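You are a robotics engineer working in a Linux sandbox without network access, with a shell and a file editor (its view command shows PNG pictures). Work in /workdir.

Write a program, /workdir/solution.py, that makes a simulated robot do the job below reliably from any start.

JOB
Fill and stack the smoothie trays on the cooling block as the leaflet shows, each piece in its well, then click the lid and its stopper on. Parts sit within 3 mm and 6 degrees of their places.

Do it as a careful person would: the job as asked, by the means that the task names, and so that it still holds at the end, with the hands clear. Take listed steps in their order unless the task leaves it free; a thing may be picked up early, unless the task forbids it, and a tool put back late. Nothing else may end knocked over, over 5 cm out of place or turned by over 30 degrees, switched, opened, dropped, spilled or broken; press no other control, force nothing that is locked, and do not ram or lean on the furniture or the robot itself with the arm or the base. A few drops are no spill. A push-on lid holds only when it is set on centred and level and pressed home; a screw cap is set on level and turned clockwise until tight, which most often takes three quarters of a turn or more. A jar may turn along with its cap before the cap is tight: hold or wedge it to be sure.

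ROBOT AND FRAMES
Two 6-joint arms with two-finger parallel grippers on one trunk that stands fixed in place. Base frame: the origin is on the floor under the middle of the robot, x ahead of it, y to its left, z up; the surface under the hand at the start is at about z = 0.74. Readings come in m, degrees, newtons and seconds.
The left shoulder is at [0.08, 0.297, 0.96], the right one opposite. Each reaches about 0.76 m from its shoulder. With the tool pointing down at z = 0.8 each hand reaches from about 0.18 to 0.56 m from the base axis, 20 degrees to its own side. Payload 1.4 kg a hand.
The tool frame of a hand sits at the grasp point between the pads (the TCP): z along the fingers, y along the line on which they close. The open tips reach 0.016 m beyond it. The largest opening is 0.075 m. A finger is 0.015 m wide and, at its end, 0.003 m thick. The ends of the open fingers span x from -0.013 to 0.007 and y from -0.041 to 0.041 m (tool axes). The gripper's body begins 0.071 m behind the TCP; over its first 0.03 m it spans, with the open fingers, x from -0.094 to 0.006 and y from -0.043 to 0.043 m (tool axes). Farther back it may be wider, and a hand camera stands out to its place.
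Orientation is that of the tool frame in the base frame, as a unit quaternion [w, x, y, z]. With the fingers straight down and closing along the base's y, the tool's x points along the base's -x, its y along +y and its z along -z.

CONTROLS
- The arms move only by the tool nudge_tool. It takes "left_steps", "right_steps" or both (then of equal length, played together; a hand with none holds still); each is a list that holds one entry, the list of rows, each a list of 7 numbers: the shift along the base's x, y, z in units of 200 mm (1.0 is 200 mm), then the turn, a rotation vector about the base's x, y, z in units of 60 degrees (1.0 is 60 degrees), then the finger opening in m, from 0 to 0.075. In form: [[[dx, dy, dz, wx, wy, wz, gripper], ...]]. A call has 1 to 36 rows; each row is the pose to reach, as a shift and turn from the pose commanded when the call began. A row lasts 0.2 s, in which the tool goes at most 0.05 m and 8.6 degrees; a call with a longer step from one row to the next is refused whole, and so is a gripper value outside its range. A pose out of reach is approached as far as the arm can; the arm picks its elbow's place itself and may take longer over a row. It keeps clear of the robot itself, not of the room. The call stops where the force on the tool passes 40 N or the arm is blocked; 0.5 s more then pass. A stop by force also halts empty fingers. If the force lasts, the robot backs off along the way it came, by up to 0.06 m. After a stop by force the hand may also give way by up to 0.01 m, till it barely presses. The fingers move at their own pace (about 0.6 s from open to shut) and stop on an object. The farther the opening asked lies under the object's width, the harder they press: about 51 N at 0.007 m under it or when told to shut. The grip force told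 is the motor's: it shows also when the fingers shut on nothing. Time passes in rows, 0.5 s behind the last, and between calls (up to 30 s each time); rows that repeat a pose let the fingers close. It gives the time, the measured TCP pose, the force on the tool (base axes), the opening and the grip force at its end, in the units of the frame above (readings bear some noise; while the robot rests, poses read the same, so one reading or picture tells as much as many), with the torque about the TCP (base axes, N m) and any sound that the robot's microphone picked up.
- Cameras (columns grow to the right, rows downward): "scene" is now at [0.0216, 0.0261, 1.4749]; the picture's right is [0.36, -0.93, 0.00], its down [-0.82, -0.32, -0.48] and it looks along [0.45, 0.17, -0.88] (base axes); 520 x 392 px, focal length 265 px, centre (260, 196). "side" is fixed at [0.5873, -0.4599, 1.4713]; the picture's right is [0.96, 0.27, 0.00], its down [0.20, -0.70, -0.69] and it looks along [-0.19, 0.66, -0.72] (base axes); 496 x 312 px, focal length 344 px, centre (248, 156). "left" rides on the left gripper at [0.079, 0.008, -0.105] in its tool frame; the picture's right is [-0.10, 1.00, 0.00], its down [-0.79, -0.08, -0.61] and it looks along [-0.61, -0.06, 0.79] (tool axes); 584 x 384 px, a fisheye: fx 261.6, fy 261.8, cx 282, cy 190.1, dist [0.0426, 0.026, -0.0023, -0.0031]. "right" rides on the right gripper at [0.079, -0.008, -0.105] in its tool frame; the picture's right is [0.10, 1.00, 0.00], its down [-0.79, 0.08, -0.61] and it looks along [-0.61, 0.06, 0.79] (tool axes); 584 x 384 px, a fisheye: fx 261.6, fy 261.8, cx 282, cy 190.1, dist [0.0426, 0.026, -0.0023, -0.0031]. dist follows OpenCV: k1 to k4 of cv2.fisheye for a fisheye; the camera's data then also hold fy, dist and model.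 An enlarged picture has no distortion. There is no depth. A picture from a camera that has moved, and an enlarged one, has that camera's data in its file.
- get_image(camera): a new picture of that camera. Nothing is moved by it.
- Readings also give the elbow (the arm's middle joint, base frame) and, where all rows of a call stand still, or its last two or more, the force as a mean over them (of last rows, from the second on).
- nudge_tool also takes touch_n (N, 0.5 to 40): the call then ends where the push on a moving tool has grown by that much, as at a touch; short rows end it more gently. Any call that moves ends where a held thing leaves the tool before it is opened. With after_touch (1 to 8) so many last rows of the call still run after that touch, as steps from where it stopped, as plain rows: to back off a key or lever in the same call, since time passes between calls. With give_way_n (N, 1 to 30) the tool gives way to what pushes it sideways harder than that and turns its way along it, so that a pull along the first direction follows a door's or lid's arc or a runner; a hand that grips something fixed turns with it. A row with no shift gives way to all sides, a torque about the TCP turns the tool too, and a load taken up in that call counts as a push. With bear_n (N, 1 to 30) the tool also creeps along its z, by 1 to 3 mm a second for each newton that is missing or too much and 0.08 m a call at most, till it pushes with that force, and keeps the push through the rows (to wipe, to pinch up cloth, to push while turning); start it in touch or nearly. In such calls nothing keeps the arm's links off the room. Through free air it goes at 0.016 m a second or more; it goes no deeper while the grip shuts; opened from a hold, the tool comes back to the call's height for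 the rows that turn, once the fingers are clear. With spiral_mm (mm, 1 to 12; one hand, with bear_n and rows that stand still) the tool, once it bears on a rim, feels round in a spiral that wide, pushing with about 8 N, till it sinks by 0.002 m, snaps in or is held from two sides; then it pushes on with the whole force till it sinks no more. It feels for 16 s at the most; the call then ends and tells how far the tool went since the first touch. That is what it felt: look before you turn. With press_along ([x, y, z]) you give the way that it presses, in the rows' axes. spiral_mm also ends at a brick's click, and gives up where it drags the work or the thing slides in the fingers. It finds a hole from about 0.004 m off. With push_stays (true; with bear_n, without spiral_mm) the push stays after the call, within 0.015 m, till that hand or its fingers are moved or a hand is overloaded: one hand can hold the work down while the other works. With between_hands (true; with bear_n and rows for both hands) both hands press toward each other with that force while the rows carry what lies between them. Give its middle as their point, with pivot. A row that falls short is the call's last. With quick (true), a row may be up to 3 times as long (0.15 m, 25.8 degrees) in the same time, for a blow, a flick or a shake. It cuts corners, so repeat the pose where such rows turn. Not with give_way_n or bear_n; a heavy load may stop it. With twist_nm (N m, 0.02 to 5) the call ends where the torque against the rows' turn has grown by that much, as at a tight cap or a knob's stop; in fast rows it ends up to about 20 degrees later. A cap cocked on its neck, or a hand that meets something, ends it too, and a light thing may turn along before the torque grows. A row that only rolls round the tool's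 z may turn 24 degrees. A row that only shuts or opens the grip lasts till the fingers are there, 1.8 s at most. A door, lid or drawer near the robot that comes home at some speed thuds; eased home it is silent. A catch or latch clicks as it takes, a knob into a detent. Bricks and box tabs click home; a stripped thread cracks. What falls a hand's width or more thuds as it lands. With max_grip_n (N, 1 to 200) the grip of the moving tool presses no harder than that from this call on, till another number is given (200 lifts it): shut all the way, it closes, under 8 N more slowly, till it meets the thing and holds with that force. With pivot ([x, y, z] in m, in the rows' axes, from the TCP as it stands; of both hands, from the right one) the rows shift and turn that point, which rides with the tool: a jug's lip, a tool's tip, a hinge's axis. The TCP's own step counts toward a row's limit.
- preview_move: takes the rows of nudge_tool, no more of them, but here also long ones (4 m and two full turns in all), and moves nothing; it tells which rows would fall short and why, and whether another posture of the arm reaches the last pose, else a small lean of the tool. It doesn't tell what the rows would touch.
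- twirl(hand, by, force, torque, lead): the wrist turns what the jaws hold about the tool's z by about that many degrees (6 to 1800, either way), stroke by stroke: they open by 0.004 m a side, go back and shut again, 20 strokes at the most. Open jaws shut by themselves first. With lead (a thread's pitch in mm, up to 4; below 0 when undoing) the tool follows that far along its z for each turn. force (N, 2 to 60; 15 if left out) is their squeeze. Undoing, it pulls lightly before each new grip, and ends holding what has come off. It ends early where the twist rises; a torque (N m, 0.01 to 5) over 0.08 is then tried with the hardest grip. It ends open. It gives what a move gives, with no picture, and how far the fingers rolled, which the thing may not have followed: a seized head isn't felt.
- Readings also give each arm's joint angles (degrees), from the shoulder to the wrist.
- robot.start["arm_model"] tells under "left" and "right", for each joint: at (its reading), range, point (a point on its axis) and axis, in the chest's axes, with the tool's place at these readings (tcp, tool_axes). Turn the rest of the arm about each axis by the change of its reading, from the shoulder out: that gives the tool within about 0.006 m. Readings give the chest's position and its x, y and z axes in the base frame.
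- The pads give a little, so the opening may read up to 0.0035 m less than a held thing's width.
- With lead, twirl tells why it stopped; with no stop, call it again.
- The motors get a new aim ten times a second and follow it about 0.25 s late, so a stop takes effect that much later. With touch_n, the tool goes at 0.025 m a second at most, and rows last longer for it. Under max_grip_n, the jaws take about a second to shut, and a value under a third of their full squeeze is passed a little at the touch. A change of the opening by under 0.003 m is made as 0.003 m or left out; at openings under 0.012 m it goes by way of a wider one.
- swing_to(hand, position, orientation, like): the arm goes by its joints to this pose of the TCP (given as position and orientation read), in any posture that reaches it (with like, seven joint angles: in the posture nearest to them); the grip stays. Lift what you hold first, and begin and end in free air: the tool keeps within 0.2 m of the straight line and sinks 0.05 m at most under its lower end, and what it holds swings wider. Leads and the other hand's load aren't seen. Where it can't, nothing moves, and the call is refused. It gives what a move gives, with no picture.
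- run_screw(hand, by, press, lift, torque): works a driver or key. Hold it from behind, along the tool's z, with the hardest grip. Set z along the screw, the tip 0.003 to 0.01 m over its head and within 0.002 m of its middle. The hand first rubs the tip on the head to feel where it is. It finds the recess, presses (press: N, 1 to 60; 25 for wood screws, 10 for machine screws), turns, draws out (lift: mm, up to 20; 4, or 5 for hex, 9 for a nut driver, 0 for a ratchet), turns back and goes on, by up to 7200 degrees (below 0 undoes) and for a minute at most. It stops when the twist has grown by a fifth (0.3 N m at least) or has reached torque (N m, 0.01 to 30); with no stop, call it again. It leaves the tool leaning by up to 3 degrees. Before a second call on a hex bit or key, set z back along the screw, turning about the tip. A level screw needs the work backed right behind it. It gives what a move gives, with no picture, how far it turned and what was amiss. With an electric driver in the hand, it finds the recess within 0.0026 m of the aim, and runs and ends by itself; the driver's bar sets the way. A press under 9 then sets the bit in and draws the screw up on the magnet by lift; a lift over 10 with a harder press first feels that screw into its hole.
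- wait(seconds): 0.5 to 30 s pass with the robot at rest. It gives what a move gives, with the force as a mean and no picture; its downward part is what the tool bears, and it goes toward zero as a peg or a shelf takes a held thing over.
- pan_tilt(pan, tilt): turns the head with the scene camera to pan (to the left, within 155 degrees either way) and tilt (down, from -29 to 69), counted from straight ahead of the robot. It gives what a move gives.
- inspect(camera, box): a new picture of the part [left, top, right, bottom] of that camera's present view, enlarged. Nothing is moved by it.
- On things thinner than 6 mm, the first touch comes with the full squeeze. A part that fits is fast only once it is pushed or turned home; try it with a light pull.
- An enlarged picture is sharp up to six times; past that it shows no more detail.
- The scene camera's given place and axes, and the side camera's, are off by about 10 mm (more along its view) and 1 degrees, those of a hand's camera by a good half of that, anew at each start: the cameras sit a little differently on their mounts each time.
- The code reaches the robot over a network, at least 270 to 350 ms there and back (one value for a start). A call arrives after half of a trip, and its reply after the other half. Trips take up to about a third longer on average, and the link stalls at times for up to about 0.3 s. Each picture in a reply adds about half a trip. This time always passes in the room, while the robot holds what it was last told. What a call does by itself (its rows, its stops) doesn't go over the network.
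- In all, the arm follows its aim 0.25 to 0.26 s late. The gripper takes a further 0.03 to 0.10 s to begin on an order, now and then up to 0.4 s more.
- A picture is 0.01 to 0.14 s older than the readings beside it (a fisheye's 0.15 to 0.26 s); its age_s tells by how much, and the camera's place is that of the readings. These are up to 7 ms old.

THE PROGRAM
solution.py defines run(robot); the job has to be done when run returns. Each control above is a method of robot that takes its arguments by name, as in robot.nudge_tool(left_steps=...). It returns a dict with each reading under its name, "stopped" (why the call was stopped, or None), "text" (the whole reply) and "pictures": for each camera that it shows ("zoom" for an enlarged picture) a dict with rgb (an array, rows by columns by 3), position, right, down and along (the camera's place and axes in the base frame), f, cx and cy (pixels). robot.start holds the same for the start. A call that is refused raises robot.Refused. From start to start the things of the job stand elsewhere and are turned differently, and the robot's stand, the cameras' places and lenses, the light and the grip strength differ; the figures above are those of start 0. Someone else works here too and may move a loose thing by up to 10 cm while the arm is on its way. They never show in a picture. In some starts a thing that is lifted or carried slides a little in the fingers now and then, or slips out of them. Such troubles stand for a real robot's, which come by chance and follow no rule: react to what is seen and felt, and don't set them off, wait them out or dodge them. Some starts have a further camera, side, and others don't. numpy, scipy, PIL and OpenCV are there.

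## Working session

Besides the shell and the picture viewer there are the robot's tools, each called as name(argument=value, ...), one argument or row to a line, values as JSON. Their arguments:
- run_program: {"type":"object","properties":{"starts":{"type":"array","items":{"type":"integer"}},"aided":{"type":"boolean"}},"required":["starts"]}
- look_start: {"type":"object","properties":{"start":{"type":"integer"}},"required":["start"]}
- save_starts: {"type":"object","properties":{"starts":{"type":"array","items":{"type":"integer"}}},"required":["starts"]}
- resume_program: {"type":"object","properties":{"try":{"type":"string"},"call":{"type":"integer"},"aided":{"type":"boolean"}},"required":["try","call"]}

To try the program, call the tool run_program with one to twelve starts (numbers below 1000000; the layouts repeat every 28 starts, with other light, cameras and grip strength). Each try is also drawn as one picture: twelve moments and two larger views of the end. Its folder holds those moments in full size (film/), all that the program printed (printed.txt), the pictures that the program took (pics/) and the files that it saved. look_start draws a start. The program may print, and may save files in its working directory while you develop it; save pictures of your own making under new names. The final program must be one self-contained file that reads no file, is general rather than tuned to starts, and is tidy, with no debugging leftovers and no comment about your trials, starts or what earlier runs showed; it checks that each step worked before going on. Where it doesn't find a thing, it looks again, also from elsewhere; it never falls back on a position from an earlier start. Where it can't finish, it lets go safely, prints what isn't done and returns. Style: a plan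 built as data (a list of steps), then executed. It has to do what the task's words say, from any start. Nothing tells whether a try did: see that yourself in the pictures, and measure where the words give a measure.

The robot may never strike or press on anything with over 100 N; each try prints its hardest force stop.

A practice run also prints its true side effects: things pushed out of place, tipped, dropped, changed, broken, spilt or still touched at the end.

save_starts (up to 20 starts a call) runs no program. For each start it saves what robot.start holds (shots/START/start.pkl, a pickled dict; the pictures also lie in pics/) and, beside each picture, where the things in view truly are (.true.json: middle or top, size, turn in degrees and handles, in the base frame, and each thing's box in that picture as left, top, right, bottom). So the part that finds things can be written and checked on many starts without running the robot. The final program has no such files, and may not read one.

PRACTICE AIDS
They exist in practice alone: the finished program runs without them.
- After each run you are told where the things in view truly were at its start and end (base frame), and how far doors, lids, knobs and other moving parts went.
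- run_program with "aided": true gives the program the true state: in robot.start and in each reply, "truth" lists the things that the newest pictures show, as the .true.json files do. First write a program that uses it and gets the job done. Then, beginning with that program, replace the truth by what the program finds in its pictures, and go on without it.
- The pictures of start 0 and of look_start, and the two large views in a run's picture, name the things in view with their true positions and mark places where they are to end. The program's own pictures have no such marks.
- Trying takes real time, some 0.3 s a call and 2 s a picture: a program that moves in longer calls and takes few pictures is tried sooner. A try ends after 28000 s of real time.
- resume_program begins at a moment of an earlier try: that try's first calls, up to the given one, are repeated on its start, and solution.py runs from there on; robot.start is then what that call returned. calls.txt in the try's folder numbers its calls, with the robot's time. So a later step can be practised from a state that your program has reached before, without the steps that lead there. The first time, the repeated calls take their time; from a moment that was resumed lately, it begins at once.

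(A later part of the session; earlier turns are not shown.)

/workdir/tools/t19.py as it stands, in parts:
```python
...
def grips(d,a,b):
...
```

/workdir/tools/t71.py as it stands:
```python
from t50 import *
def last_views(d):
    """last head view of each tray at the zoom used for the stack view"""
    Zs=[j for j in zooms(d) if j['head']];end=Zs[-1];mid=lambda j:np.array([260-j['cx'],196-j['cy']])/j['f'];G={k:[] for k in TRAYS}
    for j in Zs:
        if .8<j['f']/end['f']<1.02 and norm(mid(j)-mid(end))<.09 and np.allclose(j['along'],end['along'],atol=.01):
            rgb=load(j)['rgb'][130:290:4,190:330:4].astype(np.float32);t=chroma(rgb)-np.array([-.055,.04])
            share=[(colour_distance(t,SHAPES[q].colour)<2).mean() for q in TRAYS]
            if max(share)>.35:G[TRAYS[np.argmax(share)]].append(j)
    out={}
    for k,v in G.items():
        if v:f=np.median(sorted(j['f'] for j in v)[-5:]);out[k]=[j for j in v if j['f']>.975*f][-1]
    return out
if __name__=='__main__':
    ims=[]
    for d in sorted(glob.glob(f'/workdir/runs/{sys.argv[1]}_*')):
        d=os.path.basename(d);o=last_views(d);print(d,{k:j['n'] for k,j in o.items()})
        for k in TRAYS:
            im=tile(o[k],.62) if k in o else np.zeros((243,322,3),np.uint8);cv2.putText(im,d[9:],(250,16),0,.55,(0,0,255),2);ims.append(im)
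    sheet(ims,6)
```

View /workdir/v/a.png

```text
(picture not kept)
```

```bash
cd /workdir; cat src/c_vision.py src/d_chain.py
```

```text
# ---------------------------------------------------------------- seeing

Fit = namedtuple("Fit", "pose support covariance")


def chroma(rgb):
    logs = np.log(rgb + 8)
    return logs[..., :2] - logs[..., 1:]


def colour_distance(tone, colour):
    start, end, width = COLOURS[colour]
    streak = np.subtract(end, start)
    offset = tone - start
    share = np.clip(offset @ streak / (streak @ streak), 0, 1)
    return norm(offset - share[..., None] * streak, axis=-1) / width


def closeness(distance, tolerance=1.3):
    return 1 / (1 + (distance / tolerance) ** 4)


class View:
    """An enlarged (distortion-free) picture, its camera's pose and the table's colour in that camera."""

    def __init__(self, picture, pose, cast):
        self.rgb = cv2.GaussianBlur(picture["rgb"].astype(np.float32), (0, 0), 0.7)
        self.focal = picture["f"]
        self.centre = np.array([picture["cx"], picture["cy"]]) - 0.5
        self.pose = pose
        self.cast = cast
        self.hidden = np.zeros(self.rgb.shape[:2], bool)

    def project(self, points):
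        local = transform(inv(self.pose), points)
        return local[..., :2] / np.maximum(local[..., 2:], 0.005) * self.focal + self.centre

    def rays(self, pixels):
        flat = (np.asarray(pixels, float) - self.centre) / self.focal
        return np.concatenate([flat, np.ones_like(flat[..., :1])], -1) @ self.pose[:3, :3].T

    def on_plane(self, pixels, z):
        rays = self.rays(pixels)
        return self.pose[:3, 3] + rays * (z - self.pose[2, 3]) / rays[..., 2:]

    def scale(self, point):
        """Pixels per metre at a point."""
        return self.focal / max(transform(inv(self.pose), point)[2], 0.03)

    def shows(self, pixels):
        height, width = self.hidden.shape
        columns, rows = np.round(pixels).astype(int).T
        inside = (columns > 2) & (rows > 2) & (columns < width - 3) & (rows < height - 3)
        return inside & ~self.hidden[rows.clip(0, height - 1), columns.clip(0, width - 1)]

    def sample(self, pixels):
        return cv2.remap(self.rgb, pixels.astype(np.float32), None, cv2.INTER_LINEAR, borderMode=cv2.BORDER_REPLICATE)

    def likeness(self, rgb, colour):
        return closeness(colour_distance(chroma(rgb) - self.cast, colour))

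    def unlikeness(self, rgb, colour):
        """The distance from a colour, counting less in deep shadow."""
        if colour == "dark":
            return np.zeros(rgb.shape[:-1])
        return colour_distance(chroma(rgb) - self.cast, colour) / np.hypot(1, 45 / (rgb.mean(-1) + 8))

    def mask(self, colour, blur=0.8):
        return (self.likeness(cv2.GaussianBlur(self.rgb, (0, 0), blur), colour) > 0.5) & ~self.hidden

    def cover(self, solids, pose=np.eye(4)):
        """The pixels that convex solids at this pose take up."""
        covered = np.zeros(self.hidden.shape, np.uint8)
        for solid in solids:
            pixels = np.round(self.project(transform(pose, solid)).clip(-3e4, 3e4)).astype(np.int32)
            cv2.fillConvexPoly(covered, cv2.convexHull(pixels), 1)
        return covered > 0


def outline_samples(view, solids, pose, spacing):
    """Points along the joint outline of convex solids, with their outward normals in the picture."""
    hulls = []
    for solid in solids:
        corners = transform(pose, solid)
        pixels = view.project(corners)
        order = cv2.convexHull(pixels.astype(np.float32), returnPoints=False)[:, 0]
        sides = np.roll(pixels[order], -1, 0) - pixels[order]
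        hulls.append((corners[order], pixels[order], unit(sides[:, ::-1] * [1, -1]), norm(sides, axis=1)))
    points, normals = [], []
    for hull in hulls:
        corners, _, outward, lengths = hull
        ends = np.cumsum(lengths)
        marks = np.arange(0, ends[-1], max(spacing * view.scale(pose[:3, 3]), 1.5))
        side = np.searchsorted(ends, marks, "right")
        share = ((ends[side] - marks) / lengths[side])[:, None]
        spots = corners[side] * share + np.roll(corners, -1, 0)[side] * (1 - share)
        free = np.ones(len(spots), bool)
        for other in hulls:
            if other is not hull:
                free &= ((view.project(spots)[:, None] - other[1]) * other[2]).sum(-1).max(1) > 1
        points.append(spots[free])
        normals.append(outward[side][free])
    return np.vstack(points), np.vstack(normals)


def edge_samples(view, edges, pose):
    """Points along level edges that no wall hides, with their outward normals in the picture."""
    local, outward = (np.vstack(part) for part in zip(*edges))
    eye = inv(pose)[:3] @ view.pose[:, 3]
    at_rim = local + (eye - local) * (local[:, 2:] / (local[:, 2:] - eye[2]))
    seen = (local[:, 2] >= 0) | (np.abs(at_rim[:, :2]) < RIM_HALF - 2 * WALL).all(1)
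    local, outward = local[seen], outward[seen]
    pixels = view.project(transform(pose, local))
    along = unit(view.project(transform(pose, local + 1e-4 * np.cross(outward, Z))) - pixels)
    return transform(pose, local), along[:, ::-1] * [1, -1]


def samples(view, shape, pose):
    if not shape.solids:
        return edge_samples(view, shape.edges, pose)
    found = [outline_samples(view, shape.solids, pose, 0.0012)]
    facing = unit(view.pose[:3, 3] - pose[:3, 3]) @ pose[:3, 2]
    if shape.edges and abs(facing) > 0.35:
        found.append(edge_samples(view, shape.edges, pose @ turn(X, np.pi * (facing < 0))))
    return [np.vstack(part) for part in zip(*found)]


def edge_candidates(view, shape, pixels, normals, reach, flank, keep=5):
    """For each sample the likeliest offsets of the shape's edge along its normal, and their weights."""
    steps = np.linspace(-reach, reach, int(np.clip(4 * reach, 17, 101)))
    spots = pixels[:, None] + normals[:, None] * steps[:, None]
    along = normals[:, None, ::-1] * [1, -1]

    def colour_at(step):
        return sum(view.sample(spots + step * normals[:, None] + side * flank * along) for side in (-0.8, 0, 0.8)) / 3

    before, behind = colour_at(-0.8), colour_at(0.8)
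    slope = norm(before - behind, axis=-1)
    rise, fall = slope - np.roll(slope, 1, 1), slope - np.roll(slope, -1, 1)
    peaks = (rise >= 0) & (fall > 0)
    peaks[:, [0, -1]] = False
    inner, outer = colour_at(-flank)[peaks], colour_at(flank)[peaks]
    inner_off, outer_off = view.unlikeness(inner, shape.colour), view.unlikeness(outer, shape.colour)
    contrast = 1 - 0.92 * closeness(outer_off)
    if shape.edges:
        contrast = np.maximum(contrast, (before - behind).sum(-1)[peaks] > 0)
    elif shape.colour == "dark":
        beyond = np.minimum(outer, colour_at(3 * flank)[peaks])
        contrast = np.tanh(((beyond - inner).mean(-1).clip(0) / (0.25 * view.rgb[::8, ::8].mean())) ** 2)
    weights = np.zeros(slope.shape)
    weights[peaks] = (np.tanh((slope[peaks] / (0.05 * inner.mean(-1) + 2)) ** 2)
                      * closeness(inner_off, np.hypot(1.3, 0.4 * outer_off)) * contrast)
    offsets = steps + peaks * (steps[1] - steps[0]) * 0.5 * (rise - fall) / (np.abs(rise + fall) + 1e-6)
    best = np.argsort(-weights, axis=1)[:, :keep]
    return np.take_along_axis(offsets, best, 1), np.take_along_axis(weights, best, 1)


def edge_terms(view, shape, pose, reach):
    """What one view offers to a fit: how each edge sample moves with the pose, and its candidates."""
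    points, normals = samples(view, shape, pose)
    pixels = view.project(points)
    shown = view.shows(pixels)
    if shown.sum() < 8:
        return None
    points, normals, pixels = points[shown], normals[shown], pixels[shown]
    scale = view.scale(pose[:3, 3])
    by_shift = np.stack([((view.project(points + 1e-5 * axis) - pixels) * normals).sum(1) for axis in (X, Y, Z)], 1) * 1e5
    jacobian = np.hstack([by_shift, np.cross(points - pose[:3, 3], by_shift)])
    noise = max(0.5, scale * shape.roughness)
    reach = max(reach * scale, 4 * noise)
    flank = 3.5 if shape.solids else np.clip(0.0008 * scale, 1.5, 3.5)
    offsets, weights = edge_candidates(view, shape, pixels, normals, reach, flank)
    return jacobian, normals, offsets, weights, reach, noise


def best_change(terms, stiffness, gone, guesses):
    """From several guesses, climb to the change of pose that brings most samples onto a candidate edge."""
    changes = guesses
    for width in np.geomspace(0.35, 0.08, 8):
        system, pull, support = np.diag(stiffness)[None], -stiffness * gone, 0
        for jacobian, offsets, weights, reach, noise in terms:
            sigma = max(width * reach, noise)
            near = weights * np.exp(-0.5 * np.minimum(((offsets - (changes @ jacobian.T)[..., None]) / sigma) ** 2, 60))
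            total = near.sum(-1) + 1e-9
            trust = total / (total + 0.3) / (2 * sigma) ** 2
            system = system + jacobian.T @ (jacobian * trust[..., None])
            pull = pull + (trust * (near * offsets).sum(-1) / total) @ jacobian
            support = support + near.max(-1).mean(-1) / len(terms)
        changes = np.linalg.solve(system, pull[..., None])[..., 0]
    best = np.argmax(support - 0.005 * (gone + changes) ** 2 @ stiffness)
    return changes[best], float(support[best]), system[best]


def fit(views, shape, start, spread, reach, slack=0.0015):
    """Fit a shape's pose to the edges in some views.

    spread: how far the pose may lie from start (three shifts, three spins); reach: how far edges are sought;
    slack: how far the views after the first may be displaced. support is the share of edges that were found.
    """
    pose, count = start, 4 + 2 * len(views)
    spread = np.r_[spread, [slack] * (count - 6)]
    lever = np.r_[1, 1, 1, [shape.radius] * 3, [1] * (count - 6)]
    step, support, system = np.zeros(count), 0.0, None
    scatter = np.random.default_rng(0).normal(size=(24, count)) * (np.arange(24) > 0)[:, None]
    for reach in [reach * 0.4 ** k for k in range(6) if k < 2 or reach * 0.4 ** k > 0.0007] + [0]:
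        terms = []
        for index, view in enumerate(views):
            centre, shift = view.centre, np.zeros((2, count))
            if index:
                shift[:, 4 + 2 * index:6 + 2 * index] = view.scale(pose[:3, 3]) * np.eye(2)
            view.centre = centre + shift @ step
            term = edge_terms(view, shape, pose, reach)
            view.centre = centre
            if term:
                terms.append((np.pad(term[0], ((0, 0), (0, count - 6))) + term[1] @ shift, *term[2:]))
        if not terms:
            return Fit(pose, 0.0, np.diag(spread[:6] ** 2))
        guesses = scatter[:24 if reach > 0.0025 else 1] * np.minimum(spread, 0.4 * reach / lever)
        gone = np.r_[np.concatenate(difference(pose, start)), step[6:]]
        change, support, system = best_change(terms, spread ** -2, gone, guesses)
        pose, step = moved(pose, change[:3], change[3:6]), step + change
    return Fit(pose, support, inv(system)[:6, :6])


def support_of(found):
    return found.support


def freedom(shift, tilt, yaw, height=None):
    return np.array([shift, shift, shift if height is None else height, tilt * DEG, tilt * DEG, yaw * DEG])


def blobs(mask, opening=3):
    """The pixels of each patch of a mask, largest first."""
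    disc = cv2.getStructuringElement(cv2.MORPH_ELLIPSE, (opening, opening))
    labels, _ = ndimage.label(cv2.morphologyEx(mask.astype(np.uint8), cv2.MORPH_OPEN, disc))
    found = [np.argwhere(labels[window] == index + 1)[:, ::-1] + [window[1].start, window[0].start]
             for index, window in enumerate(ndimage.find_objects(labels))]
    return sorted(found, key=len, reverse=True)


def match_box(view, pixels, top_z, depth):
    """The level pose of a tray-sized box that best covers these pixels, and their overlap."""
    patch = np.zeros(view.hidden.shape, bool)
    patch[pixels[:, 1], pixels[:, 0]] = True
    patch = ndimage.binary_fill_holes(patch)

    def overlap(guess):
        covered = view.cover([box((*-RIM_HALF, -depth), (*RIM_HALF, 0))], level((*guess[:2], top_z), guess[2]))
        return (covered & patch).sum() / (covered | patch).sum()

    middle = view.on_plane(pixels.mean(0), top_z - depth / 2)
    best = max((np.r_[middle[:2], yaw] for yaw in np.arange(0, 180, 10) * DEG), key=overlap)
    for step in (0.008, 0.008, 0.004, 0.004, 0.002, 0.002):
        for axis in (X, Y, 10 * Z):
            best = max((best, best + step * axis, best - step * axis), key=overlap)
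    return level((*best[:2], top_z), best[2]), overlap(best)


def from_above(view, centre, half, z, cell):
    """The picture laid onto a level square of the world (rows along y, columns along x), and its points."""
    steps = np.arange(-half, half + cell / 2, cell)
    points = np.stack([*np.meshgrid(centre[0] + steps, centre[1] + steps), np.full((len(steps),) * 2, z)], -1)
    return view.sample(view.project(points)), points


def lid_guesses(view, centre, half, z, cell=0.0025, count=4):
    """Level poses at which a bright, colourless rectangle of the lid's size stands out."""
    rgb, points = from_above(view, centre, half, z, cell)
    pale = np.log(rgb.min(-1) + 8) + 0.2 * view.likeness(rgb, "grey")
    pale[~view.shows(view.project(points).reshape(-1, 2)).reshape(pale.shape)] = np.median(pale)
    long, short = np.round(RIM_HALF / cell).astype(int)
    found = []
    for degrees in range(0, 180, 3):
        warp = cv2.getRotationMatrix2D(((len(pale) - 1) / 2,) * 2, degrees, 1)
        turned = cv2.warpAffine(pale, warp, pale.shape, borderMode=cv2.BORDER_REPLICATE)
        score = 1
        for axis, offset, window in ((1, long, (1, 2 * short)), (0, short, (2 * long, 1))):
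            drop = np.roll(turned, 1, axis) - np.roll(turned, -1, axis)
            for sign in (1, -1):
                side = cv2.blur(np.tanh(sign * drop / 0.15), window).clip(0, 1)
                score = score * (0.1 + np.roll(side, -sign * offset, axis))
        _, best, _, spot = cv2.minMaxLoc(score)
        column, row = np.round(cv2.invertAffineTransform(warp) @ [*spot, 1]).astype(int).clip(0, len(pale) - 1)
        found.append((best, level(points[row, column], degrees * DEG)))
    return [pose for _, pose in sorted(found, key=lambda entry: -entry[0])[:count]]


def commonest_tone(tones, tone):
    """The densest spot among the tones around the given one."""
    for width in np.geomspace(0.08, 0.02, 16):
        tone = np.average(tones, 0, np.exp(-0.5 * (norm(tones - tone, axis=1) / width) ** 2) + 1e-12)
    return tone


def cast_like(view, overview):
    """The table's colour in one camera, from the places that a camera of known cast sees too."""
    height, width = view.hidden.shape
    pixels = np.mgrid[4:width:8, 4:height:8].reshape(2, -1).T
    pixels = pixels[view.shows(pixels)]
    others = overview.project(view.on_plane(pixels, BOARD_Z))
    here, there = view.sample(pixels[None])[0], overview.sample(others[None])[0]
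    plain = overview.shows(others) & (overview.likeness(there, "grey") > 0.5) & (here.max(1) < 250)
    return overview.cast + commonest_tone(chroma(here[plain]) - chroma(there[plain]), np.zeros(2))


def camera_pose(picture):
    axes = np.c_[picture["right"], picture["down"], picture["along"]]
    return frame(picture["position"], rotation(rotvec(axes)))

# ---------------------------------------------------------------- an arm's links

# Joints: azimuth, shoulder, elbow, wrist, side, roll.
AZIMUTH, SHOULDER, ELBOW, WRIST, SIDE, ROLL = range(6)
LOWEST = np.array([-115, -25, 35, -85, -60, -114]) * DEG
HIGHEST = np.array([115, 85, 165, 85, 60, 114]) * DEG
SPARE = np.array([5, 5, 9, 2.3, 5, 3]) * DEG
ARM_BASES = {"left": (0.06, 0.3, 0.96), "right": (0.06, -0.3, 0.96)}
SHOULDER_OUT, UPPER_ARM, FOREARM, WRIST_LINK, HAND_LINK, TCP_ASIDE = 0.02, 0.264, 0.25224, 0.074, 0.1663, 0.044
FOREARM_BEND = 13.76 * DEG


def forward(joints):
    """Tool poses, from the arm's base, for joint angles."""
    azimuth, shoulder, elbow, wrist, side, roll = np.moveaxis(np.asarray(joints)[..., None], -2, 0)
    pitch = shoulder + elbow + wrist
    links = ((UPPER_ARM, shoulder), (FOREARM, shoulder + elbow - FOREARM_BEND), (WRIST_LINK, pitch))
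    reach = SHOULDER_OUT * X + sum(length * (np.sin(angle) * X + np.cos(angle) * Z) for length, angle in links)
    swing = rotation(azimuth * Z)
    axes = swing @ rotation(pitch * Y) @ rotation(-side * X) @ rotation(roll * Z)
    return frame((swing @ reach[..., None])[..., 0] + axes @ [TCP_ASIDE, 0, HAND_LINK], axes)


def inverse(poses):
    """Joint angles for tool poses; for a pose that is too far, the elbow ends just beyond its limit."""
    axes = poses[..., :3, :3]
    x, y, z = np.moveaxis(poses[..., :3, 3] - axes @ [TCP_ASIDE, 0, HAND_LINK], -1, 0)
    azimuth = np.arctan2(y, x)
    local = rotation(-azimuth[..., None] * Z) @ axes
    pitch = np.arctan2(local[..., 0, 2], local[..., 2, 2]) % (2 * np.pi)
    out, up = np.hypot(x, y) - SHOULDER_OUT - WRIST_LINK * np.sin(pitch), z - WRIST_LINK * np.cos(pitch)
    cosine = (out ** 2 + up ** 2 - UPPER_ARM ** 2 - FOREARM ** 2) / (2 * UPPER_ARM * FOREARM)
    cosine = cosine.clip(-1, np.cos(LOWEST[ELBOW] - FOREARM_BEND - DEG))
    bend = np.arccos(cosine)
    shoulder = np.arctan2(out, up) - np.arctan2(FOREARM * np.sin(bend), UPPER_ARM + FOREARM * cosine)
    elbow = bend + FOREARM_BEND
    return np.stack([azimuth, shoulder, elbow, pitch - shoulder - elbow, np.arcsin(local[..., 1, 2].clip(-1, 1)),
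                     np.arctan2(local[..., 1, 0], local[..., 1, 1])], -1)


def joint_margin(joints):
    return np.minimum(joints - LOWEST, HIGHEST - joints).min(-1)


def shifted(joints, shifts):
    """Joint angles that shift the fingertips so; where the elbow or the wrist is at its end, the tool leans outward for it."""
    tips, outward = moved(forward(joints) @ frame(TIPS), shifts), -rotation(joints[..., AZIMUTH, None] * Z) @ Y

    def leaning(angles):
        return inverse(moved(tips, spin=angles[..., None] * outward) @ frame(-TIPS))

    lean = np.zeros(tips.shape[:-2])
    for step in 20 * DEG / 2 ** np.arange(10):
        found = leaning(lean + step)
        lean += step * (np.maximum(LOWEST[ELBOW] - found[..., ELBOW], found[..., WRIST] - HIGHEST[WRIST]) > 0.5 * DEG)
    return leaning(lean).clip(LOWEST - DEG, HIGHEST + DEG)


def raised(joints, heights):
    return shifted(joints, np.multiply.outer(heights, Z))


def derivative(function, at, step=1e-5):
    here = function(at)
    return here, np.array([function(at + step * axis) - here for axis in np.eye(len(at))]).T / step


class Calibration:
    """Where the tool and its camera truly are for given motor readings, refined by every sighting."""

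    # Joint zeros, base shift, base tilt, camera turn about the fingertips, sag of five links.
    TYPICAL = np.r_[[0] * 9, np.array([0, -0.95, 0, 0, 0, 0.45, 0.2, 0.4, 0.73, 0.93]) * DEG]
    SPREAD = np.r_[np.array([1.3, 0.25, 0.25, 2.6, 1.6, 2.6]) * DEG, 0.010, 0.010, 0.002,
                   np.array([0.25, 0.3, 0.25, 0.6, 0.15, 0.15, 0.15, 0.2, 0.2, 0.2]) * DEG]
    SHIFT_PER_WRIST_ZERO = 0.26

    def __init__(self, base, mount):
        self.base, self.mount = frame(base), mount
        self.values, self.covariance = self.TYPICAL.copy(), np.diag(self.SPREAD ** 2)

    def stand(self, values):
        return moved(self.base, values[6:9] + self.SHIFT_PER_WRIST_ZERO * values[WRIST] * X, (*values[9:11], 0))

    @staticmethod
    def deviation(joints, values):
        _, shoulder, elbow, wrist, side, _ = np.moveaxis(joints, -1, 0)
        forearm, pitch, sag = np.sin(shoulder + elbow - FOREARM_BEND), shoulder + elbow + wrist, values[14:]
        return values[:6] + np.stack([0 * side, sag[0] * np.sin(shoulder) + sag[1] * forearm, sag[2] * forearm,
                                      sag[3] * np.sin(pitch), sag[4] * np.sin(side) * np.cos(pitch), 0 * side], -1)

    def tool(self, joints, values=None):
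        values = self.values if values is None else values
        return self.stand(values) @ forward(joints + self.deviation(joints, values))

    def camera(self, joints, values=None):
        values = self.values if values is None else values
        return self.tool(joints, values) @ frame(TIPS, rotation(values[11:14])) @ frame(-TIPS) @ self.mount

    def joints(self, poses):
        true = inverse(inv(self.stand(self.values)) @ poses)
        return true - self.deviation(true - self.values[:6], self.values)

    def learn(self, joints, seen, known, covariance):
        """Take in that a thing whose pose is known was seen so from the camera. False if that can't be."""
        def mismatch(values):
            return np.concatenate(difference(self.camera(joints, values) @ seen, known))

        values = self.values
        for _ in range(3):
            residual, jacobian = derivative(mismatch, values)
            residual = residual + jacobian @ (self.values - values)
            weight = inv(jacobian @ self.covariance @ jacobian.T + covariance)
            gain = self.covariance @ jacobian.T @ weight
            values = self.values - gain @ residual
        if residual @ weight @ residual > 30:
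            return False
        self.values, self.covariance = values, self.covariance - gain @ jacobian @ self.covariance
        return True
```

```bash
cd /workdir; cmp solution.py solution_075.py && echo same
```

```text
same
```

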